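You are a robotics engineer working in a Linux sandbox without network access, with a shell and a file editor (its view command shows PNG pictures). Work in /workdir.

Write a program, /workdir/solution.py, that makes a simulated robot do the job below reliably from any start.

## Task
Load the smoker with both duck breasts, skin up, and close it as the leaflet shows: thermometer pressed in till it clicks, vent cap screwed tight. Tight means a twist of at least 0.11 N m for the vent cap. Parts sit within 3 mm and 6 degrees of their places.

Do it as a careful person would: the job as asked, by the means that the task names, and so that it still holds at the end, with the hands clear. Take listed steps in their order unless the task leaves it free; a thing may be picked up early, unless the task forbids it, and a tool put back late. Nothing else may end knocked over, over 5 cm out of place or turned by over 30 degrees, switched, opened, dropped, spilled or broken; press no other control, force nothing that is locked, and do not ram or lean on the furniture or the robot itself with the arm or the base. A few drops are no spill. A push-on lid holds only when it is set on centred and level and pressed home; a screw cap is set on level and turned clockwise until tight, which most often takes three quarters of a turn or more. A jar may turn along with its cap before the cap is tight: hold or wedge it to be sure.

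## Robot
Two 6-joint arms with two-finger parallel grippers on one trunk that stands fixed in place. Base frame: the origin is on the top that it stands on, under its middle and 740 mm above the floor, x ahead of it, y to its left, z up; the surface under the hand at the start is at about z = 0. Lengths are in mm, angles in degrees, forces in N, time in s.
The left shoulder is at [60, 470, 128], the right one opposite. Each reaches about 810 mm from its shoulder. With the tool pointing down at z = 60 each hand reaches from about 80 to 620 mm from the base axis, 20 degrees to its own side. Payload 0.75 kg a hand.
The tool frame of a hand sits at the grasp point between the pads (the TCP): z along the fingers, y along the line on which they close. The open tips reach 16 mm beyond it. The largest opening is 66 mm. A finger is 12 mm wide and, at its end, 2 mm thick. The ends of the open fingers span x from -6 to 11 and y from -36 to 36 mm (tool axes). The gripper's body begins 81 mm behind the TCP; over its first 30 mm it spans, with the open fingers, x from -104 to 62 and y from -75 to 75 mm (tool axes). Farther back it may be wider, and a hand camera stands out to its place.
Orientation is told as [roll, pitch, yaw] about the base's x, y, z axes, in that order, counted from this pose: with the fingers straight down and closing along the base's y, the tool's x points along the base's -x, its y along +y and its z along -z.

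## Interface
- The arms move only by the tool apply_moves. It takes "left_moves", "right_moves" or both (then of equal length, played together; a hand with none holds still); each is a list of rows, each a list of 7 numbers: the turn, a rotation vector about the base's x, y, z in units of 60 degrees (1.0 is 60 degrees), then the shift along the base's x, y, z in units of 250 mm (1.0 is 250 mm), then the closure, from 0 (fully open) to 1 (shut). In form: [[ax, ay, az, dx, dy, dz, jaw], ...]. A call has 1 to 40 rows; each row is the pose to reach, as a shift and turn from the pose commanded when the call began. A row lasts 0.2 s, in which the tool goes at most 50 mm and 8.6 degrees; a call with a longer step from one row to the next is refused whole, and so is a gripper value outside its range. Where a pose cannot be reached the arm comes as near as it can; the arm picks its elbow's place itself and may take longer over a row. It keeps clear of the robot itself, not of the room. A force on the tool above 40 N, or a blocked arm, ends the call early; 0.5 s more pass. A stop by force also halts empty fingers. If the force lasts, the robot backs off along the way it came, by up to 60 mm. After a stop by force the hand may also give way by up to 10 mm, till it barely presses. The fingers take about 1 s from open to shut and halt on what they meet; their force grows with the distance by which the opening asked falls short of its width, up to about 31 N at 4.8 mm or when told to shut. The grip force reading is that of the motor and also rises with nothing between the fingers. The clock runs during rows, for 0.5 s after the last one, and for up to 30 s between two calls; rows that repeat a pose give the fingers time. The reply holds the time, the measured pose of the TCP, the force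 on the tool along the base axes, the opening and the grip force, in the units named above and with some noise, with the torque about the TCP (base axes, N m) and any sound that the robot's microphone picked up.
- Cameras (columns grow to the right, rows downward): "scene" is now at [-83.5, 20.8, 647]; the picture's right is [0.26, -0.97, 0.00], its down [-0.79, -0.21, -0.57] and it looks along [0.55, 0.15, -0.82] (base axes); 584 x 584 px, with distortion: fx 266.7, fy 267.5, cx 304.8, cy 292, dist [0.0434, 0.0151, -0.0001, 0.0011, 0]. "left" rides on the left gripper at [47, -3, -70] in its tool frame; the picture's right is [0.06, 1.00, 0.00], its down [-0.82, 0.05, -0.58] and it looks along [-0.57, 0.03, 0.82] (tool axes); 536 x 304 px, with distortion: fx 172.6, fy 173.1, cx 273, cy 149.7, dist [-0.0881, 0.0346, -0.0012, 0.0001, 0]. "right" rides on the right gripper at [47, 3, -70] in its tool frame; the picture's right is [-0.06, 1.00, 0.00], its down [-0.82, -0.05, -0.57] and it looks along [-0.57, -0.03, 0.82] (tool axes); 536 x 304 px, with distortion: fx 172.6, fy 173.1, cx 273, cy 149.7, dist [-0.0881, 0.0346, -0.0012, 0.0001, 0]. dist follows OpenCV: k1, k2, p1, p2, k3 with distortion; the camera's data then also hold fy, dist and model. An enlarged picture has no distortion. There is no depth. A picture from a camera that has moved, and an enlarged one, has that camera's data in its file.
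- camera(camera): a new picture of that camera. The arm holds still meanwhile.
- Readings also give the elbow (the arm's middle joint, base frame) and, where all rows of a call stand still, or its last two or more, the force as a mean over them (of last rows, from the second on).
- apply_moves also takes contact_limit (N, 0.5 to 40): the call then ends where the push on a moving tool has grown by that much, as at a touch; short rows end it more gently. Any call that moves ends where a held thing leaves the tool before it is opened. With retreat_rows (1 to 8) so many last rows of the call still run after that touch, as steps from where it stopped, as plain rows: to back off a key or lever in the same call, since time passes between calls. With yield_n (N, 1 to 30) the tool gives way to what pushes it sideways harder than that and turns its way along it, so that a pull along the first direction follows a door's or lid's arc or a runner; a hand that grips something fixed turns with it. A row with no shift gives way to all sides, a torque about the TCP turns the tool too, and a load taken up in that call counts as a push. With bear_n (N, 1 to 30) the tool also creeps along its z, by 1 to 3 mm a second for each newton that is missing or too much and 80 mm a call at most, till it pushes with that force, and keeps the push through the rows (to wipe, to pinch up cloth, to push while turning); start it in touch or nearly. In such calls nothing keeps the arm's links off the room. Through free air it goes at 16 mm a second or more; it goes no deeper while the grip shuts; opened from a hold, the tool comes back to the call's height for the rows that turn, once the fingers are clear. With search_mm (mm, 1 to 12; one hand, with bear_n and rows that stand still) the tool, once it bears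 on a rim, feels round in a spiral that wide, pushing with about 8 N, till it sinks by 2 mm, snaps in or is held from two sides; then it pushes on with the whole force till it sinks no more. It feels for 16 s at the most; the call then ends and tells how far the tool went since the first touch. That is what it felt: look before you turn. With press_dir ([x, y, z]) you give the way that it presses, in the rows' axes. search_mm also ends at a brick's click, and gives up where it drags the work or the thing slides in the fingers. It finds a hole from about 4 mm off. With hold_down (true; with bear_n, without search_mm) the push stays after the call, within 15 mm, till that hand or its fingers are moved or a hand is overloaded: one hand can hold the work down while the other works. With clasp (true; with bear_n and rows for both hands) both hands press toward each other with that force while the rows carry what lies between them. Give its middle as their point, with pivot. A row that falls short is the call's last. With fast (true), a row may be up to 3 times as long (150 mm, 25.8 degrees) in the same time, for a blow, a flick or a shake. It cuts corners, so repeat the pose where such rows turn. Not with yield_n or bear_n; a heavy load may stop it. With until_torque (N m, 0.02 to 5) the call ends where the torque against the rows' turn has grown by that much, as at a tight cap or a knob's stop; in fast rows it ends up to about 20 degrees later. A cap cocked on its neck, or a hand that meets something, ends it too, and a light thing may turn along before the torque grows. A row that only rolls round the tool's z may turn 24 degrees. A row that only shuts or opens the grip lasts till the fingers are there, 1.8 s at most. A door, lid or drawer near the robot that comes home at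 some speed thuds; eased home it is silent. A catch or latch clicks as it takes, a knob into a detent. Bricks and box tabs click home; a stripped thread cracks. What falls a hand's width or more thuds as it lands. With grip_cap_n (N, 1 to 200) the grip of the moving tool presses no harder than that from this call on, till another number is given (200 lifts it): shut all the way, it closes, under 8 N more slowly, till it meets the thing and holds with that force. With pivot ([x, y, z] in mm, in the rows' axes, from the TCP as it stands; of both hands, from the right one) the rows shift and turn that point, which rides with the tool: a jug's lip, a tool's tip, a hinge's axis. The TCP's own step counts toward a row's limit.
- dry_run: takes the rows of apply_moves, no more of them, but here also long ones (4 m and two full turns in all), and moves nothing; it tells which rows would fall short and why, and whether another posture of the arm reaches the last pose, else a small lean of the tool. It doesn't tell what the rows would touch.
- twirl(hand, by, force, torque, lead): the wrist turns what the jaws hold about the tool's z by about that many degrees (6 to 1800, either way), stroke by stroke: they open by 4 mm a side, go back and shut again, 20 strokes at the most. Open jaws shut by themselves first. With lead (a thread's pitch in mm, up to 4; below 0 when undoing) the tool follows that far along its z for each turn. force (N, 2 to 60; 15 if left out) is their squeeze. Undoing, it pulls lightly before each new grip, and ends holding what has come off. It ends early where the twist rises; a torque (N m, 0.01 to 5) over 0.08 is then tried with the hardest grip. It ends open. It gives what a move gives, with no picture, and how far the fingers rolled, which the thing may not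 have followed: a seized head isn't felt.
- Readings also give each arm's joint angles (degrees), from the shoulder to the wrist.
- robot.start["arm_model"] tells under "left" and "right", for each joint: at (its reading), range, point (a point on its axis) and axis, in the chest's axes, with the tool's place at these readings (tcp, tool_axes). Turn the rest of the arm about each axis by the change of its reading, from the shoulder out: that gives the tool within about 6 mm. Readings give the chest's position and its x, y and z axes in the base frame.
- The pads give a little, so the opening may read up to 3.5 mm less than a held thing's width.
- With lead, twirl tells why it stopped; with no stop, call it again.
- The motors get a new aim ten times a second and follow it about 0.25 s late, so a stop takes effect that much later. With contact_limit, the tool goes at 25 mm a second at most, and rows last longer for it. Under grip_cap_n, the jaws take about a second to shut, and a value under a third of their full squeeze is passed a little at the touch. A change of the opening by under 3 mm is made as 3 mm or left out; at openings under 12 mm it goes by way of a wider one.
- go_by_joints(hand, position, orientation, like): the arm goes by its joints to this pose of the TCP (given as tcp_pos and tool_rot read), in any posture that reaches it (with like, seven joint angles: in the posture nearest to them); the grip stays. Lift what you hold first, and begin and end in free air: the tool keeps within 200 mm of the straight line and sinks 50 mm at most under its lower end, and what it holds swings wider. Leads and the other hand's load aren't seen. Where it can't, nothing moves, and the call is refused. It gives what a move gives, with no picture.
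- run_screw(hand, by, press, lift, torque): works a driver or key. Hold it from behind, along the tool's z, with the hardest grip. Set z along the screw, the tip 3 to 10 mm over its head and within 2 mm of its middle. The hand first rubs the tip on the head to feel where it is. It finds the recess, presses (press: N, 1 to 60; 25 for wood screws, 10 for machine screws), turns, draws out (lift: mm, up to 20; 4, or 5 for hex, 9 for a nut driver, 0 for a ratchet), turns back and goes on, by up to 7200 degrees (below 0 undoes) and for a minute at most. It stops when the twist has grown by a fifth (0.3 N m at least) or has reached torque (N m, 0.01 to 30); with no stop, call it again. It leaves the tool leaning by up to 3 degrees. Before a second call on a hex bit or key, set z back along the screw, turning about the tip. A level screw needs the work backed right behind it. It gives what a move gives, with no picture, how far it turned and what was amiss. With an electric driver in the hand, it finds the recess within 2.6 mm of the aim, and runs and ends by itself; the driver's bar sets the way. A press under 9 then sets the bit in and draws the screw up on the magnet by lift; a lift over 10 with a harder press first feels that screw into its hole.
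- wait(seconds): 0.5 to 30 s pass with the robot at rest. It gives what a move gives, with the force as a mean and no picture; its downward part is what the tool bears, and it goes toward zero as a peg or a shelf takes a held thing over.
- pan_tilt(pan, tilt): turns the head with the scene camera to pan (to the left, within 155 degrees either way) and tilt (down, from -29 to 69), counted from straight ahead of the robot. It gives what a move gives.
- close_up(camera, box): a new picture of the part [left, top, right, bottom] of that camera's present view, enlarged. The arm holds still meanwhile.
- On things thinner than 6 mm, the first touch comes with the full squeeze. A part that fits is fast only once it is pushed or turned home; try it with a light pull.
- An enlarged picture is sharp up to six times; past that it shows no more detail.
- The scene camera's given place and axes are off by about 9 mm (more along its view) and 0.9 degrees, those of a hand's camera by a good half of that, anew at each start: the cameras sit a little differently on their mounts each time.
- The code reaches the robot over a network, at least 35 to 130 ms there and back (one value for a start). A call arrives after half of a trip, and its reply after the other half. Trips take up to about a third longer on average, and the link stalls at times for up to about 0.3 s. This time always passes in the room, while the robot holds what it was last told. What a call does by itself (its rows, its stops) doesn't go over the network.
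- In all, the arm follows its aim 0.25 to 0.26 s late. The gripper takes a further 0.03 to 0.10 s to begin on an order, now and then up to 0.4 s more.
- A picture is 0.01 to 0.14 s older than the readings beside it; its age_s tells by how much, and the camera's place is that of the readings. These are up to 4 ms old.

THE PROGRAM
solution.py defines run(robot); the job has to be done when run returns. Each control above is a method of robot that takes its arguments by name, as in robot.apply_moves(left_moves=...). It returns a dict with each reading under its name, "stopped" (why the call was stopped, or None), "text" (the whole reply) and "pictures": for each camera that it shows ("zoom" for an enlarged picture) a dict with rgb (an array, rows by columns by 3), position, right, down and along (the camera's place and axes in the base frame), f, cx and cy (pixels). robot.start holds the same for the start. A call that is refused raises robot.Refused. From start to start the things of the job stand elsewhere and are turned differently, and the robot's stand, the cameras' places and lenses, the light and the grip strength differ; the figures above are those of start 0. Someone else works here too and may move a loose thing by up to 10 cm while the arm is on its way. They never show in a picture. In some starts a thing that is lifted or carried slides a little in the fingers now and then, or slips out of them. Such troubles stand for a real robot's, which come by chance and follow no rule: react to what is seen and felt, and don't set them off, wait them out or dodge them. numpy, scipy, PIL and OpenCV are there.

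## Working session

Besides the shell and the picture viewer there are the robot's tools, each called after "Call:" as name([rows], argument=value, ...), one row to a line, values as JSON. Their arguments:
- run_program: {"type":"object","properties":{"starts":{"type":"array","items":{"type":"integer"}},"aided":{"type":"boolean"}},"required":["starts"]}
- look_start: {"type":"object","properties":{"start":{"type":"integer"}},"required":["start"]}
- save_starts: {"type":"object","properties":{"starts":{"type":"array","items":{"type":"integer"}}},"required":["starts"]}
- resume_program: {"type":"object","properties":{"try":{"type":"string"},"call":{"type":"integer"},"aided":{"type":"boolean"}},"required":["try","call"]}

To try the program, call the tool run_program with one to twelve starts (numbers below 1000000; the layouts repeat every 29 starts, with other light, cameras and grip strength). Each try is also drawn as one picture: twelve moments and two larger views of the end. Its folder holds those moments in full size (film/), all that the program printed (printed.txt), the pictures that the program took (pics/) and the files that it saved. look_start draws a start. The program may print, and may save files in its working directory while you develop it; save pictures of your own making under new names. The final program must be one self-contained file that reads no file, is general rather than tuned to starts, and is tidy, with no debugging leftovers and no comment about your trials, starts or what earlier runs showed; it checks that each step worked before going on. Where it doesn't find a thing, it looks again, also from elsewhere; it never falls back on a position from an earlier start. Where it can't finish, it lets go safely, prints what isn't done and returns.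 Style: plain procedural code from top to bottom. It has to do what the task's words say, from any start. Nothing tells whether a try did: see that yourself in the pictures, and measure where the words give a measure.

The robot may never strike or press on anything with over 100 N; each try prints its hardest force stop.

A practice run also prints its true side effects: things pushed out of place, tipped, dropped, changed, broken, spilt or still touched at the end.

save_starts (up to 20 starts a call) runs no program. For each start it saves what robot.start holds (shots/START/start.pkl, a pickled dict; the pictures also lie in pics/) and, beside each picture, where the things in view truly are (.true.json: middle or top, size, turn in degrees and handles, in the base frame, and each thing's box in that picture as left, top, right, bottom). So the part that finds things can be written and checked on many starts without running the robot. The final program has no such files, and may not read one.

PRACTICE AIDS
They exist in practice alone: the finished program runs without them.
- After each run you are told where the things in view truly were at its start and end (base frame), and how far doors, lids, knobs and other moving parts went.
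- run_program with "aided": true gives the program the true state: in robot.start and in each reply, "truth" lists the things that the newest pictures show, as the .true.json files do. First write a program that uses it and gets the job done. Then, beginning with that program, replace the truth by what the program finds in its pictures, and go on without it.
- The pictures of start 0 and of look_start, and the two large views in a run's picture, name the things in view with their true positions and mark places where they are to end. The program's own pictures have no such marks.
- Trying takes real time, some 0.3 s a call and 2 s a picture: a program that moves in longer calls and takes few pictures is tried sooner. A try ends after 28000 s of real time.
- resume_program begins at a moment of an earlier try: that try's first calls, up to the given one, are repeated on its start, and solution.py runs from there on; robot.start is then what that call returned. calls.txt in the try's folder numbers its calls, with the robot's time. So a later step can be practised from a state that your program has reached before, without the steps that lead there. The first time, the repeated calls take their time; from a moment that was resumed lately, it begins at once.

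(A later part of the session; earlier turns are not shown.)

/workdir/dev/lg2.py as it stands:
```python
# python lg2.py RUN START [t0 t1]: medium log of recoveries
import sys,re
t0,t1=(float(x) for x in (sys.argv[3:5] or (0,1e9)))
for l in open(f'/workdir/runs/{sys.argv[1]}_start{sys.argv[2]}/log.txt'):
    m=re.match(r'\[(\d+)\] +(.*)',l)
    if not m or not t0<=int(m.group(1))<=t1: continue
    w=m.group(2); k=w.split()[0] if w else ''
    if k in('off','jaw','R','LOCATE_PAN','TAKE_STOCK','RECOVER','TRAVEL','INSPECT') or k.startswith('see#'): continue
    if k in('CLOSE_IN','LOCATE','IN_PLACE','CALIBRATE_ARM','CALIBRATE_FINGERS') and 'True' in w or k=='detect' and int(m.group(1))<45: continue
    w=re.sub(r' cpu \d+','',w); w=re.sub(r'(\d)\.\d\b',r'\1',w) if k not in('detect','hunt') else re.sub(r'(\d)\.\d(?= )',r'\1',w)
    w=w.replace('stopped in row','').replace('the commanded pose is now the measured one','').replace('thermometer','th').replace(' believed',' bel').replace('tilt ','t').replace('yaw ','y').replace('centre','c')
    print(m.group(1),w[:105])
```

```bash
cd /workdir/dev; cat src/70_act.py src/80_close.py src/90_run.py
```

```text
# ---------------------------------------------------------------- taking and putting

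# Per kind: the heights over its seat of the last pause and of the release.
LOWERING = {'cup': (9, -0.5), 'puck': (14, -0.5), 'tray': (5, 1), 'rack': (5, 1), 'duck': (7, 2),
            'lid': (11, -0.5), 'cap': (12, -0.5), 'thermometer': (36, 20)}
# Per kind: how far it may seem to be off its seat, sideways, upward and by angle.
LIMITS = {'cup': (3.5, 3, 5), 'puck': (4, 5, 7), 'tray': (2.0, 2.8, 4), 'rack': (2.2, 2.8, 4), 'duck': (2.2, 4, 4),
          'lid': (3, 2.2, 1.3), 'cap': (2.5, 3, 5), 'thermometer': (2.5, 23.5, 10)}
UNGUIDED = ('tray', 'rack', 'duck')


def calibrate_fingers(hand):
    """Find the hand camera's place from the fingers' edges."""
    views = []
    for width in (26, 66):
        edges = finger_edges(set_jaw(hand, width))
        views += [(snap(hand, box), edges) for box in (None, (170, 90, 375, 207))]
    state['mount'][hand] = inv(read_pose(state['reply'], hand)) @ camera_pose(views[-1][0])
    return measure_fingers(hand, views)


def holds(name):
    """Whether the jaws' opening shows that the part is still in them."""
    hand = holder(name)
    if hand is None or state['drive'][hand]['emptied']:
        return False
    width = grip_of(name, state['poses'][name])[0]
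    return max(width - 6, 1.2) < state['reply'][hand + '_width'] < width + 3


def close_in(name, hand, grasp):
    """Bring the open fingers round a part under the hand's camera. Fails if the part isn't there any more."""
    make_room(hand)
    if not travel(hand, where(name) @ grasp @ shift(z=-70)):
        return False
    set_jaw(hand, grip_of(name, grasp)[2])
    if not (look(hand, name)[0] or holder(name) and look('scene', name)[0]):
        return False
    for _ in range(3):
        goal = where(name) @ grasp @ shift(z=-32)
        align(hand, goal, 1.5, 1.5)
        loosen(name, [1, 1, 0.3, 0.3, 0.3, 1])
        if apart(where(hand), goal)[0] > 8 or look(hand, name)[0] is False:
            return False
        miss = apart(where(hand), where(name) @ grasp @ shift(z=-32))[0]
        if miss < 2.5:
            break
    if miss > 5 or not glide(hand, where(name) @ grasp, step=12, free=False):
        return False
    look(hand, name)
    goal = where(name) @ grasp
    if apart(where(hand), goal)[0] > 1.5:
        align(hand, shift(z=where(hand)[2, 3] - goal[2, 3]) @ goal, 1.2, 2.5)
    return apart(where(hand), goal)[0] < 6


def back_off(hand, length):
    glide(hand, within_reach(hand, where(hand) @ shift(z=-length)), step=14)


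def take(name, hand, grasp):
    """Grip a part and lift it, or take it over from the other hand."""
    giver, lift, near = holder(name), hover_height(name, where(name)), close_in(name, hand, grasp)
    width, squeeze, opening, _ = grip_of(name, grasp)
    if not near or not max(width - 6, 1.2) < set_jaw(hand, 0, grip_cap_n=squeeze) < width + 3:
        state['failures'].append((hand, where(name) @ grasp))
        set_jaw(hand, opening, grip_cap_n=200)
        back_off(hand, 50)
        return False
    state['drive'][hand]['emptied'] = False
    state['fallen'].discard(name)
    state['tried'].clear()
    set_part(name, where(name), [1.2, 1.2, 1.0, 2, 2.5, 2], hand)
    expect_load(hand, WEIGHTS[kind_of(name)])
    if giver:
        set_jaw(giver, state['reply'][giver + '_width'] + 24, grip_cap_n=200)
        back_off(giver, 60)
        park(giver)
    else:
        rise(hand, lift)
    if holds(name):
        look(hand, name)
    return holds(name)


def nudge(name):
    """Push a part that can't be gripped where it lies away from the pan's wall or the robot, with the shut fingertips."""
    body, middle, cloud, options = carry(where(name), EDGES[kind_of(name)][::3, :3]), centre(name), gripper_cloud(0), []
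    stroke, wall = 55 if off_pan(middle) > 0 else 25, pan_wall(shift(*middle))
    for azimuth in range(0, 360, 20):
        push = stroke * turn(z=azimuth)[:3, 0]
        room = clearance(None, np.c_[body, 0 * body[:, 0]], [shift(*share * push + [0, 0, 4]) for share in (0, 0.5, 1)], [name], [wall])
        end = (middle + push)[None]
        merit = min(abs(off_pan(end)), *distance(ROBOT_PARTS, end), end[0, 0] - NEAR_EDGE) / 4
        merit += 8 * state['bare'][cells_of(body + push)].mean()
        behind = middle + push / stroke * (((body - middle) @ push).min() / stroke - 7)
        for hand, roll, lean, spin in itertools.product(HANDS, (0, -18, 18, -35, 35, -50, 50), (0, 15, 30), range(0, 360, 90)):
            T = shift(*behind) @ turn(z=azimuth) @ turn(roll, lean) @ turn(z=spin) @ DOWN @ shift(-3, 0, -13)
            path = [T @ shift(z=-60), T, shift(*push) @ T, shift(*push) @ T @ shift(z=-60)]
            if room.min() > min(room[0], 1) - 1:
                cost = max(strain(hand, pose) for pose in path) + (tilt_of(T @ DOWN) / 20) ** 2 + blame(hand, T) - merit
                options.append((cost, hand, path, push))
    for cost, hand, path, push in sorted(options, key=lambda option: option[0]):
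        if cost < np.inf and clearance(hand, cloud, path, [name], [wall]).min() > 0:
            state['failures'].append((hand, path[1]))
            make_room(hand)
            if travel(hand, path[0]) and look(hand, name)[0] is not False:
                set_jaw(hand, 0)
                if glide(hand, path[1], step=12) and glide(hand, path[2], step=6, free=False):
                    set_part(name, shift(*push) @ where(name), FALLEN_SLACK)
                state['fallen'].add(name)
                back_off(hand, 60)
            return


def offset(name, target):
    """How far a part is from its target: sideways, upward and by angle."""
    T = inv(target) @ where(name)
    return norm(T[:2, 3]), T[2, 3], tilt_of(T) if kind_of(name) in ROUND else apart(target, where(name))[1]


def misfit(name):
    """The offset of a part from its nearest seat, or the larger one from its place on the part beneath."""
    offsets = []
    for share in (0, 1):
        targets = [where(SEATS[kind_of(name)][0]) @ seat for seat in seats(name, share)]
        offsets.append(offset(name, min(targets, key=lambda target: sum(apart(target, where(name))))))
    return np.max(offsets, 0)


def rise(hand, height):
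    glide(hand, within_reach(hand, shift(z=height) @ where(hand)), step=14)


def let_go(name, carrier=None):
    hand, opening = holder(name), grip_of(name, state['poses'][name])[3]
    set_part(name, where(name), [2, 2, 2, 2, 2, 1.5], carrier)
    set_jaw(hand, opening, grip_cap_n=200)
    rise(hand, max(hover_height(name, where(name)), 40))


def set_down(name, T):
    """Lay a held part on the table."""
    hand = holder(name)
    for lift in (35, 10, LOWERING[kind_of(name)][1] if kind_of(name) in UNGUIDED else 0):
        goal = shift(z=lift) @ T @ inv(state['poses'][name])
        if not ((travel(hand, goal) if lift > 20 else glide(hand, goal, step=8, free=lift > 5)) and holds(name)):
            return False
        if lift > 5:
            loosen(name, [0.6, 0.1, 0.6, 0.2, 1.2, 0.4])
            look(hand, name)
            look('scene', name)
    let_go(name)
    set_part(name, shift(*where(name)[:2, 3], T[2, 3]) @ shift(*-T[:3, 3]) @ T, slack(kind_of(name)))
    return True


def hand_over(name, T):
    """Offer a held part at a pose in the air, and take it there with the other hand."""
    giver = holder(name)
    make_room(giver)
    if not (travel(giver, T @ inv(state['poses'][name])) and holds(name)):
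        return False
    look(giver, name)
    look('scene', name)
    leg = plan(name, taker=HANDS[giver == 'left'])
    return leg is not None and take(name, *leg[:2])


def watch(name, carrier):
    """Look at a held part and at its carrier. Tells whether both are about where they were expected."""
    loosen(name, [0.6, 0.1, 0.6, 0.2, 1.2, 0.4])
    answers = list(zip(look(holder(name), name, carrier), look('scene', name, carrier)))
    return all(any(pair) for pair in answers)


def steer(name, carrier, seat, lift, near):
    """Bring a held part to this height over its seat, which is given in the carrier's frame."""
    hand = holder(name)
    for _ in range(5):
        goal = shift(z=lift) @ where(carrier) @ seat @ inv(state['poses'][name])
        align(hand, goal, near * 0.7, 1.5 if kind_of(name) in ROUND else 0.8, state['poses'][name][:3, 3])
        if not (holds(name) and watch(name, carrier)):
            return False
        side, up, angle = offset(name, where(carrier) @ seat)
        if side < near and abs(up - lift) < 2 * near and angle < 2:
            break
    return side < 2 * near


def put(name, seat):
    """Lower a held part on to its seat."""
    hand, carrier, (pause, release) = holder(name), SEATS[kind_of(name)][0], LOWERING[kind_of(name)]

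    def goal(lift):
        return shift(z=lift) @ where(carrier) @ seat @ inv(state['poses'][name])

    seat = shift(*state['aim']) @ seat
    hover = hover_height(name, where(carrier) @ seat)
    make_room(hand)
    if not (travel(hand, goal(hover)) and holds(name) and watch(name, carrier) and steer(name, carrier, seat, hover, 1.6)):
        return False
    for _ in range(4):
        if not (glide(hand, goal(pause), step=12) and steer(name, carrier, seat, pause, 0.9)):
            return False
        if kind_of(name) in UNGUIDED:
            return steer(name, carrier, seat, release, 0.9)
        for sway in (0, 1.5, 2.5):
            bottom = goal(release - sway)
            round_about = [shift(sway * np.cos(a), sway * np.sin(a)) @ bottom for a in np.arange(14) * np.pi / 6 if sway]
            move(hand, straight(where(hand), bottom) + round_about + [bottom] * bool(sway), step=6, free=False)
            if not (holds(name) and watch(name, carrier)):
                return False
            side, up, _ = offset(name, where(carrier) @ seat)
            if (np.array([side, up]) < LIMITS[name][:2]).all():
                return True
            if side > 3.5:
                break
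    return False


def in_place(name, excess=0.0, places=()):
    """Look at a part from the head, and tell whether it is within its limits; None if it is out of sight.

    A part that rests level is taken to be at the mean of its believed place, the one seen now and these other places.
    """
    kind = kind_of(name)
    carrier, _, z = SEATS[kind]
    seen = look('scene', carrier, name)[1]
    if kind in UNGUIDED and abs(misfit(name)[1]) < 4.5 and tilt_of(where(name)) < 6:
        assume_level(name, carrier, z)
        loosen(name, [1.5, 1.5, 0, 0, 0, 1])
        look('scene', carrier, name)
        T = inv(where(carrier)) @ where(name)
        place = np.mean([T[:2, 3], *level_places('scene', name), *places], 0)
        set_part(name, where(carrier) @ shift(*place, z) @ turn(z=yaw_of(T)), [0.7, 0.7, 0.4, 0.25, 0.25, 0.5], carrier)
    within = (misfit(name) - [excess, 0, 0] < LIMITS[kind]).all() and misfit(name)[1] > -6
    return seen if within else False


def seated(name, hand):
    """Look at a part that was put in, first with this hand's camera, and tell whether it sits in its place."""
    set_jaw(hand, 66)
    near = look(hand, SEATS[kind_of(name)][0], name)[1]
    places = level_places(hand, name) if near and kind_of(name) in UNGUIDED else []
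    park(hand)
    far = in_place(name, places=places)
    return bool(far or near and (misfit(name) < LIMITS[kind_of(name)]).all())


# ---------------------------------------------------------------- pressing and screwing

def press_thermometer():
    """Push the dial straight down with the shut fingertips till it clicks."""
    name, options = 'thermometer', []

    def pose(way, tip):
        return shift(*carry(where(name), np.array([0, 0, 49.7]))) @ way @ shift(*-tip)

    for hand, azimuth, lean in itertools.product(HANDS, range(0, 360, 15), [*range(-46, -5, 4), *range(6, 47, 4)]):
        way = turn(z=azimuth) @ turn(y=lean) @ DOWN
        tip = min(FINGER[:2], key=lambda corner: carry(way, corner)[2])
        T = pose(way, tip)
        cost = max(strain(hand, shift(z=z) @ T) for z in (-15, 40)) + (lean / 12) ** 2 + (joints(hand, T)[3] / 8) ** 2
        options.append((cost, hand, way, tip))
    cost, hand, way, tip = min(options, key=lambda option: option[0])
    if cost == np.inf:
        return False
    make_room(hand)
    travel(hand, shift(z=40) @ pose(way, tip))
    set_jaw(hand, 66)
    if not look(hand, 'lid', name)[1]:
        return False
    set_jaw(hand, 0, grip_cap_n=200)
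    align(hand, shift(z=5) @ pose(way, tip), 1.0, 2.0, tip)
    glide(hand, shift(z=-2) @ pose(way, tip), step=5, free=False)
    state['heard'].clear()
    touch = carry(where(hand), tip)
    outward = unit((touch - SHOULDER[hand]) * [1, 1, 0])
    for force, sway in itertools.product(range(9, 46, 3), (0, 0.12, -0.12)):
        q = state['q'][hand]
        pushed = send(hand, [q + lag(hand, q, np.zeros(6)) + give(hand, q, force * (sway * outward - [0, 0, 1]), tip)], step=8)
        if not pushed or state['heard'] or norm((carry(where(hand), tip) - touch)[:2]) > 8:
            break
    if state['heard'] and pushed:
        q = state['q'][hand]
        send(hand, [q + lag(hand, q, np.zeros(6)) + give(hand, q, [0, 0, -force], tip)], step=8)
    sunk = touch[2] - carry(where(hand), tip)[2]
    rise(hand, 45)
    set_jaw(hand, 66)
    clicked = bool({'click', 'snap'} & set(state['heard']))
    set_part(name, where('lid') @ seats(name)[0] if clicked else where(name) @ shift(z=-sunk / 2), [1, 1, 4, 2, 2, 1], 'lid')
    seen = look(hand, 'lid', name)[1]
    return clicked and seen is not False and misfit(name)[1] < 4


def twist_felt(hand):
    """The torque against a clockwise turn of the tool, in N m."""
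    return -np.array(state['reply'][hand + '_moment']) @ where(hand)[:3, 2]


def screw_stroke(hand):
    """Turn the held cap clockwise as far as the wrist goes. Tells whether it came tight; None if it went wrong."""
    drive, firm = state['drive'][hand], 0
    while state['q'][hand][5] < 148:
        turned = send(hand, [drive['command'] + [0, 0, 0, 0, 0, 3 if firm else 8]])
        if not turned or state['reply'][hand + '_width'] < GRIPS['cap'][1] - 5:
            return None
        firm = firm + 1 if twist_felt(hand) > 0.15 else 0
        if firm >= 2 and twist_felt(hand) > 0.3 or firm >= 7:
            return True
    return False


def tighten_cap():
    """Turn the cap clockwise, stroke by stroke, till it is tight."""
    name = 'cap'
    set_part(name, shift(*where(name)[:3, 3]), [1, 1, 1, 0.5, 0.5, 0], 'lid')
    options = [(strain(hand, where(name) @ way, reserve=0) + abs(joints(hand, where(name) @ way)[5] + 145) / 10, hand, way)
               for hand in HANDS for way in (grasp_pose(name, azimuth, 0) for azimuth in range(0, 360, 5))]
    cost, hand, way = min(options, key=lambda option: option[0])
    if cost == np.inf:
        return False
    tight = False if close_in(name, hand, way) else None
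    for _ in range(10):
        if tight is not False:
            break
        set_jaw(hand, 0, grip_cap_n=200)
        tight = screw_stroke(hand)
        set_jaw(hand, 50, grip_cap_n=200)
        if tight is False:
            send(hand, [state['drive'][hand]['command'] + [0, 0, 0, 0, 0, -145 - state['q'][hand][5]]])
            loosen(name, [0.5, 0.5, 1, 0.3, 0.3, 0])
            if not (look(hand, name)[0] and align(hand, where(name) @ way, 1.2, 2.0)):
                tight = None
    rise(hand, 45)
    set_jaw(hand, 66)
    loosen(name, [1, 1, 1.5, 1, 1, 0])
    seen = look(hand, 'lid', name)[1]
    side, up, angle = misfit(name)
    return bool(tight) and seen is not False and side < 3 and up < 0 and angle < 5


# ---------------------------------------------------------------- the job

FINISH = {'thermometer': press_thermometer, 'cap': tighten_cap}
NEIGHBOURS = {'rack': ('tray',), 'duck1': ('rack',), 'duck2': ('rack', 'duck1')}
RESTING_ON = {'tray': ('rack',), 'rack': ('duck2', 'duck1')}


def advance(name, aside=False):
    """Bring a part one leg nearer to its seat, or lay it aside. Tells whether that went as planned."""
    carrier, _, z = SEATS[kind_of(name)]
    if not holder(name):
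        if not locate(name):
            return False
        leg = plan(name, aside)
        if leg is None and state['setbacks'] > 1:
            nudge(name)
        if not (leg and take(name, *leg[:2])):
            return False
    leg = plan(name, aside) or plan(name, True)
    if leg is None:
        return False
    hand, grasp, goal, T = leg
    if not {'seat': put, 'table': set_down, 'hand': hand_over}[goal](name, T):
        if holds(name):
            state['failures'].append((hand, (where(carrier) @ T if goal == 'seat' else T) @ grasp))
        return False
    if goal != 'seat':
        return True
    let_go(name, carrier)
    own, loose = state['poses'][name], name == 'thermometer'
    set_part(name, where(carrier) @ shift(*own[:2, 3], z + 14 * loose) @ turn(z=yaw_of(own)), [2, 2, 2 + 2 * loose, 2, 2, 1.5], carrier)
    if seated(name, hand):
        state['fitted'].add(name)
    elif kind_of(name) in UNGUIDED and misfit(name)[0] < 6:
        state['aim'] = np.clip(state['aim'] - 0.4 * (state['poses'][name] - T)[:2, 3], -2.5, 2.5)
    return name in state['fitted']


def recover(name):
    """After a leg that failed: get clear, and see where everything is now. Tells whether the pan was found."""
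    hand = holder(name)
    state['setbacks'] += 1
    if holds(name):
        rise(hand, hover_height(name, where(name)))
    if holds(name) and travel(hand, shift(260, 0.88 * SHOULDER[hand][1], 200) @ shift(*-where(hand)[:3, 3]) @ where(hand)):
        anchor(hand, links(hand, state['q'][hand])[2])
        loosen(name, [3, 0.3, 3, 1, 6, 2])
        look(hand, name)
    if hand and not holds(name):
        let_go(name)
        state['fallen'].add(name)
        T = where(name)
        set_part(name, shift(*T[:2, 3], level_at(name, T[:3, 3])) @ turn(z=yaw_of(T)), FALLEN_SLACK)
    return take_stock(name) or take_stock(name)


def install(name):
    """Get a part into its seat and, if it is the thermometer or the cap, make it fast there."""
    for hand in HANDS:
        park(hand)
    state.update(before=survey(), failures=[], tried=[], setbacks=0, aim=np.zeros(2))
    for _ in range(20):
        if name not in state['fitted']:
            if advance(name):
                continue
        elif name not in FINISH or FINISH[name]():
            return True
        elif take_stock() and in_place(name, 2) is not False:
            continue
        state['fitted'].discard(name)
        if not recover(name):
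            return False
        excess = min(0.2 * state['setbacks'] - 0.2, 0.6)
        if name in state['poses'] and not holder(name) and misfit(name)[0] < 8 and in_place(name, excess):
            set_part(name, where(name), [1, 1, 1, 1, 1, 1], SEATS[kind_of(name)][0])
            state['fitted'].add(name)
    return False


def lay_aside(name):
    """Put a part on a free place of the table."""
    state['fitted'].discard(name)
    for _ in range(4):
        if advance(name, aside=True):
            return True
        recover(name)
    return False


def mend_contents(last):
    """If the last part shifted one next to it, take that one back, and take out what lies on it. Gives the parts to put in again."""
    for name in (name for name in NEIGHBOURS.get(last, ()) if name in state['fitted']):
        loosen(name, [1.5, 1.5, 0, 0, 0, 1])
        if in_place(name, 0.7 if state['setbacks'] else 1.3) is False:
            removed = [other for other in RESTING_ON.get(name, ()) if other in state['fitted'] and lay_aside(other)]
            state['fitted'].discard(name)
            return [name, *reversed(removed)]
    return []


def prepare():
    """Get to know the cameras, the arms and the table."""
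    for hand in HANDS:
        note_command(hand, state['q'][hand])
        anchor(hand, WAITING[hand])
    if not (all(calibrate_fingers(hand) or calibrate_fingers(hand) for hand in HANDS) and (take_stock() or take_stock())):
        return False
    for hand in HANDS:
        make_room(hand)
        if not (calibrate_arm(hand) or take_stock() and calibrate_arm(hand)):
            return False
    return True


def clear_hands():
    """Lay down whatever is still held, and take both hands away."""
    for hand in HANDS:
        for name in load_of(hand):
            if not lay_aside(name) and holder(name):
                let_go(name)
        park(hand)


def run(robot):
    begin(robot)
    todo = list(PARTS[1:])
    try:
        for _ in range(20 if prepare() else 0):
            if not (todo and install(todo[0])):
                break
            todo = mend_contents(todo[0]) + todo[1:]
    except (robot.Refused, np.linalg.LinAlgError) as error:
        print('The work was broken off:', error)
    clear_hands()
    print('Not done: ' + ', '.join(todo) if todo else 'The smoker is loaded and closed.')
```

```bash
cd /workdir/dev; cat exp13.py; cat sets.json; python lg2.py 039 1166 2>/dev/null | grep -v "detect\|hunt" | cut -c1-120 | awk 'NR>0' | tail -150
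```

```text
# dev only: opens the jaws on purpose in mid carry to practise the recovery
from harness import *
import harness,traceback
START=int(os.getcwd().split('start')[-1]); rng=np.random.default_rng(START)
SETS=[dict(cup=2,puck=2,tray=1),dict(tray=0,rack=1,duck1=2,duck2=2),dict(lid=1,thermometer=2,cap=2)]
DROPS=dict(SETS[START%3]); ARM=[None]
if os.path.exists('/workdir/dev/sets.json'): DROPS=json.load(open('/workdir/dev/sets.json')).get(str(START),DROPS)
_travel,_send=P.travel,P.send
def travel(h,T):
    L=load_of(h); ARM[0]=L[0] if L and DROPS.get(L[0],0)>0 and apart(where(h),T)[0]>60 else None
    r=_travel(h,T); ARM[0]=None; return r
def send(h,aims,step=40.0,**k):
    n=ARM[0]
    if not n or len(aims)<4: return _send(h,aims,step,**k)
    ARM[0]=None; DROPS[n]-=1; d=state['drive'][h]
    near=[i for i,q in enumerate(aims) if off_pan(links(h,q)[2][:3,3])<25]
    u=rng.random(); i=int(rng.integers(1,5)) if u<.45 else int(rng.choice(near[:4])) if near and u<.7 else int(rng.integers(len(aims))); i=min(i,len(aims)-1)
    R=state['robot']; real=R.apply_moves
    class Prox:
        def __getattr__(s,a): return getattr(R,a)
        def apply_moves(s,**kw):
            rows=kw[h+'_moves']
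            for r in rows[-2:]: r[6]=0.0
            rows.append(list(rows[-1])); return real(**kw)
    if i>3 and not _send(h,aims[:i-3],step): return False
    state['robot']=Prox(); _send(h,aims[max(i-3,0):i+1],step); state['robot']=R
    pr('  STOP FORCED left the tool',n,f1(where(h)[:3,3]))
    _send(h,[d['command']]*2); d['emptied']=True
    return False
P.travel,P.send=travel,send
_install,_recover=P.install,P.recover
def install(n):
    if n not in DROPS: return True
    if not _install(n): P.clear_hands()
    return True
def recover(n):
    r=_recover(n); report(state['robot'],n,1e4); return r and state['setbacks']<12
P.install,P.recover=install,recover
def run(robot):
    if type(robot).__name__!='Mock': wrap('seated',lambda r,*a: report(robot,a[0]))
    try: P.run(robot); report(robot)
    except Exception: pr(traceback.format_exc())
    pr('END',sorted(state['fitted']),f'cpu {time.process_time():.0f}'); dump()
{"1162": {"lid": 0, "thermometer": 2, "cap": 2}, "1186": {"lid": 0, "thermometer": 2, "cap": 2}, "1166": {"lid": 0, "thermometer": 2, "cap": 2}, "1164": {"lid": 0, "thermometer": 2, "cap": 2}, "1167": {"lid": 0, "thermometer": 2, "cap": 2}, "1177": {"lid": 0, "thermometer": 2, "cap": 2}, "1172": {"lid": 0, "thermometer": 2, "cap": 2}, "1179": {"tray": 0, "rack": 1, "duck1": 2, "duck2": 2}, "1165": {"tray": 0, "rack": 1, "duck1": 2, "duck2": 2}, "1169": {"tray": 0, "rack": 1, "duck1": 2, "duck2": 2}, "1170": {"cup": 2, "puck": 3}, "1175": {"cup": 2, "puck": 3}}59 PLAN lid left seat lean 40 0 0 87 0 span 546
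84 TAKE lid left True
84 PLAN lid left seat lean 39 0 0 87 0 span 551
88 STOP  4 (left hand): the force on the tool passed its limit at 40 N (the readings are from after the stop
88 PUT lid False
92 STOP  4 (left hand): the force on the tool passed its limit at 40 N (the readings are from after the stop
92 TRUE lid -88 -297 19 y-125 t2 c 435 -77 39 | bel -86 -291 13 t8
92 PLAN lid left seat lean 39 0 0 87 180 span 556
100 STOP  5 (left hand): the force on the tool passed its limit at 40 N (the readings are from after the stop
100 PUT lid False
104 STOP  4 (left hand): the force on the tool passed its limit at 40 N (the readings are from after the stop
104 TRUE lid -88 -292 36 y-126 t1 c 432 -73 56 | bel -87 -285 31 t11
104 PLAN lid left seat lean 39 0 0 87 0 span 565
110 STOP  5 (left hand): the force on the tool passed its limit at 40 N (the readings are from after the stop
110 PUT lid False
114 STOP  4 (left hand): the force on the tool passed its limit at 40 N (the readings are from after the stop
114 TRUE lid -87 -285 63 y-126 t3 c 429 -67 83 | bel -86 -279 60 t14
114 PLAN lid left seat lean 39 0 0 87 180 span 575
121 STOP  5 (left hand): the force on the tool passed its limit at 40 N (the readings are from after the stop
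121 PUT lid False
125 STOP  5 (left hand): the force on the tool passed its limit at 40 N (the readings are from after the stop
125 TRUE lid -89 -288 117 y-126 t2 c 429 -71 137 | bel -89 -282 113 t12
125 PLAN lid left seat lean 39 0 0 87 0 span 588
132 STOP  8 (left hand): the force on the tool passed its limit at 40 N (the readings are from after the stop
132 PUT lid False
159 TRUE lid 54 194 178 y-126 t5 c 270 407 198 | bel 53 191 176 t5
159 PLAN lid left seat lean 26 0 0 87 180 span 290
173 PUT lid True
184 SEATED lid left True
184 TRUE lid 1 -1 87 y180 t0 | bel 0 -1 87 t0
184 INSTALL lid True
191 PLAN th right hand lean 164 300 0 310 -150 span 392
213 TAKE th right True
213 PLAN th right hand lean 164 260 0 260 -165 span 408
216 STOP FORCED left the tool th 338 -261 123
218 HAND_OVER th False
225 TRUE th -297 -465 -12 y-168 t61 c 361 -335 13 | bel -299 -494 -6 t60
244 PLAN th right seat lean 40 98 0 -15 135 span 293
294 TAKE th right True
294 PLAN th right seat lean 38 98 0 -15 135 span 315
299 STOP FORCED left the tool th 260 125 167
301 PUT th False
311 TRUE th -139 257 -2 y-108 t92 c 75 348 23 | bel -117 253 23 t93
356 PLAN th none
356 NUDGE th None
374 TRUE th -139 257 -2 y-108 t92 c 75 348 23 | bel -117 253 22 t93
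414 PLAN th left seat lean 24 98 0 -15 105 span 252
435 CLOSE_IN th left False
438 TAKE th left False
441 TRUE th -139 257 -2 y-108 t92 c 75 348 23 | bel -118 253 24 t93
539 PLAN th left seat lean 0 98 0 -15 135 span 420
560 CLOSE_IN th left False
563 TAKE th left False
567 TRUE th -139 257 -2 y-108 t92 c 75 348 23 | bel -208 14 95 t60
632 PLAN th left seat lean 40 98 0 -15 -150 span 460
650 CLOSE_IN th left False
653 TAKE th left False
662 TRUE th -139 257 -2 y-108 t92 c 75 348 23 | bel -117 253 22 t93
704 PLAN th left seat lean 24 98 0 -15 75 span 255
725 CLOSE_IN th left False
728 TAKE th left False
730 TRUE th -139 257 -2 y-108 t92 c 75 348 23 | bel -118 253 24 t93
771 PLAN th left seat lean 32 98 0 -15 -60 span 257
792 CLOSE_IN th left False
795 TAKE th left False
802 TRUE th -139 257 -2 y-108 t92 c 75 348 23 | bel -118 253 25 t93
873 PLAN th left seat lean 0 98 0 -15 90 span 213
886 CLOSE_IN th left False
889 TAKE th left False
892 TRUE th -139 257 -2 y-108 t92 c 75 348 23 | bel 270 144 3 t55
928 PLAN th left seat lean 56 98 0 -15 90 span 419
941 CLOSE_IN th left False
944 TAKE th left False
947 TRUE th -139 257 -2 y-108 t92 c 75 348 23 | bel 415 340 49 t138
971 PLAN th left seat lean 24 98 0 -15 -15 span 362
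990 CLOSE_IN th left False
993 TAKE th left False
999 TRUE th -139 257 -2 y-108 t92 c 75 348 23 | bel 348 347 78 t138
1035 PLAN th none
1035 NUDGE th None
1057 TRUE th -139 257 -2 y-108 t92 c 75 348 23 | bel 376 327 93 t138
1057 INSTALL th False
1080 PLAN cap left seat lean 16 -88 0 15 120 span 537
1102 TAKE cap left True
1102 PLAN cap left seat lean 16 -88 0 15 120 span 543
1107 TEXT heard: thud
1107 STOP FORCED left the tool cap 318 141 159
1110 PUT cap False
1117 TRUE cap -81 -101 17 y180 t180 c 328 87 9 | bel -82 -102 0 t1
1138 PLAN cap left seat lean 24 -88 0 15 15 span 550
1164 STOP  13 (left hand): the held thing left the tool; 
1164 TAKE cap left False
1204 PLAN cap left seat lean 24 -88 0 15 15 span 549
1239 TAKE cap left True
1239 PLAN cap left seat lean 23 -88 0 15 15 span 579
1242 TEXT heard: thud
1242 STOP FORCED left the tool cap 320 110 192
1245 PUT cap False
1250 TEXT left hand out of reach, approached as far as the arm can: row 10 (row 10: joint 5 at its end (1 is a
1258 TRUE cap -76 -131 0 y68 t0 c 350 66 9 | bel -72 -133 -6 t1
1277 PLAN cap left seat lean 8 -88 0 15 135 span 530
1294 CLOSE_IN cap left False
1297 TAKE cap left False
1302 TRUE cap -76 -131 0 y68 t0 c 350 66 9 | bel -72 -133 -6 t1
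1325 PLAN cap left seat lean 8 -88 0 15 -135 span 518
1345 TAKE cap left True
1345 PLAN cap left seat lean 9 -88 0 15 -135 span 519
1367 PUT cap True
1376 SEATED cap left True
1376 TRUE cap 88 -0 102 y149 t0 | bel 88 1 103 t0
1417 SCREW_STROKE left False
1458 SCREW_STROKE left False
1498 SCREW_STROKE left False
1532 SCREW_STROKE left True
1536 TIGHTEN_CAP True
1536 INSTALL cap True
1541 TRUE lid -0 0 87 y180 t0 | bel -0 4 89 t1
1541 TRUE cap 87 1 98 y150 t0 | bel 88 2 101 t0
1541 END ['cap', 'lid']
```

```bash
cd /workdir/dev; cat tl.py; python tl.py 039_1166 80 135 2>/dev/null | cut -c1-220 | head -70
```

```text
# python tl.py RUN_START t0 t1: timeline of an unlogged run (picture numbers, camera, place)
from rs import *
run=sys.argv[1].replace('_','_start'); t0,t1=map(float,sys.argv[2:4])
C=[l.split() for l in open(f'/workdir/runs/{run}/calls.txt')]; k=0; out=[]; last=None
for c in C:
    if c[3]!='close_up': continue
    k+=1
    if not t0<=float(c[1])<=t1: continue
    F=picture.__defaults__[0]; run in F or picture(run,1); j=json.load(open(F[run][k-1][:-3]+'json')); p=np.round(j['position']).astype(int)
    key='S' if p[2]>600 else '%d,%d,%d'%tuple(p)
    if key==last: out[-1][2]+=1
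    else: out.append([f'#{k}/c{c[0]}/t{float(c[1]):.0f}',key,1])
    last=key
print('  '.join(f'{a}:{b}'+(f'x{n}' if n>1 else '') for a,b,n in out))
#42/c62/t80:438,-72,116  #43/c65/t84:438,-72,122  #44/c69/t92:Sx72
```

```bash
cd /workdir/dev; cat lg2.py; cat raw.py; ls ../runs/039_start1166 | head -20; grep -n "" ../runs/039_start1166/printed.txt | sed -n 1,60p | cut -c1-200
```

```text
# python lg2.py RUN START [t0 t1]: medium log of recoveries
import sys,re
t0,t1=(float(x) for x in (sys.argv[3:5] or (0,1e9)))
for l in open(f'/workdir/runs/{sys.argv[1]}_start{sys.argv[2]}/log.txt'):
    m=re.match(r'\[(\d+)\] +(.*)',l)
    if not m or not t0<=int(m.group(1))<=t1: continue
    w=m.group(2); k=w.split()[0] if w else ''
    if k in('off','jaw','R','LOCATE_PAN','TAKE_STOCK','RECOVER','TRAVEL','INSPECT') or k.startswith('see#'): continue
    if k in('CLOSE_IN','LOCATE','IN_PLACE','CALIBRATE_ARM','CALIBRATE_FINGERS') and 'True' in w or k=='detect' and int(m.group(1))<45: continue
    w=re.sub(r' cpu \d+','',w); w=re.sub(r'(\d)\.\d\b',r'\1',w) if k not in('detect','hunt') else re.sub(r'(\d)\.\d(?= )',r'\1',w)
    w=w.replace('stopped in row','').replace('the commanded pose is now the measured one','').replace('thermometer','th').replace(' believed',' bel').replace('tilt ','t').replace('yaw ','y').replace('centre','c')
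    print(m.group(1),w[:105])
# python raw.py scale cols RUN_START:no ... raw pictures
from rs import *
sc=float(sys.argv[1]); cols=int(sys.argv[2]); ims=[]
for a in sys.argv[3:]:
    r,n=a.split(':'); r=r.replace('_','_start'); p=picture(r,int(n)); im=(255*(p['rgb'][:,:,::-1]/255.)**.8).astype(np.uint8); k=sc*536/im.shape[1]*(.567 if im.shape[0]>400 else 1)
    im=cv2.resize(im,None,fx=k,fy=k,interpolation=cv2.INTER_AREA); cv2.putText(im,a,(3,12),0,.4,(0,255,255),1); ims.append(im)
rows=[]; 
for i in range(0,len(ims),cols):
    H=max(x.shape[0] for x in ims[i:i+cols]); rows.append(np.hstack([np.pad(x,((0,H-x.shape[0]),(0,0),(0,0))) for x in ims[i:i+cols]]))
W=max(r.shape[1] for r in rows); cv2.imwrite('/workdir/view/a.png',np.vstack([np.pad(r,((0,0),(0,W-r.shape[1]),(0,0))) for r in rows]))
calls.txt
drv.pkl
film
film.png
log.txt
ov
pics
printed.txt
solution.py
state_hunt_cap_left_482.pkl
state_hunt_cap_left_483.pkl
state_hunt_cap_left_506.pkl
state_hunt_cap_left_507.pkl
state_hunt_cap_left_532.pkl
state_hunt_cap_left_533.pkl
state_hunt_cap_left_556.pkl
state_hunt_cap_left_557.pkl
state_hunt_cap_scene_464.pkl
state_hunt_cap_scene_488.pkl
state_hunt_cap_scene_514.pkl
1:The smoker is loaded and closed.
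```

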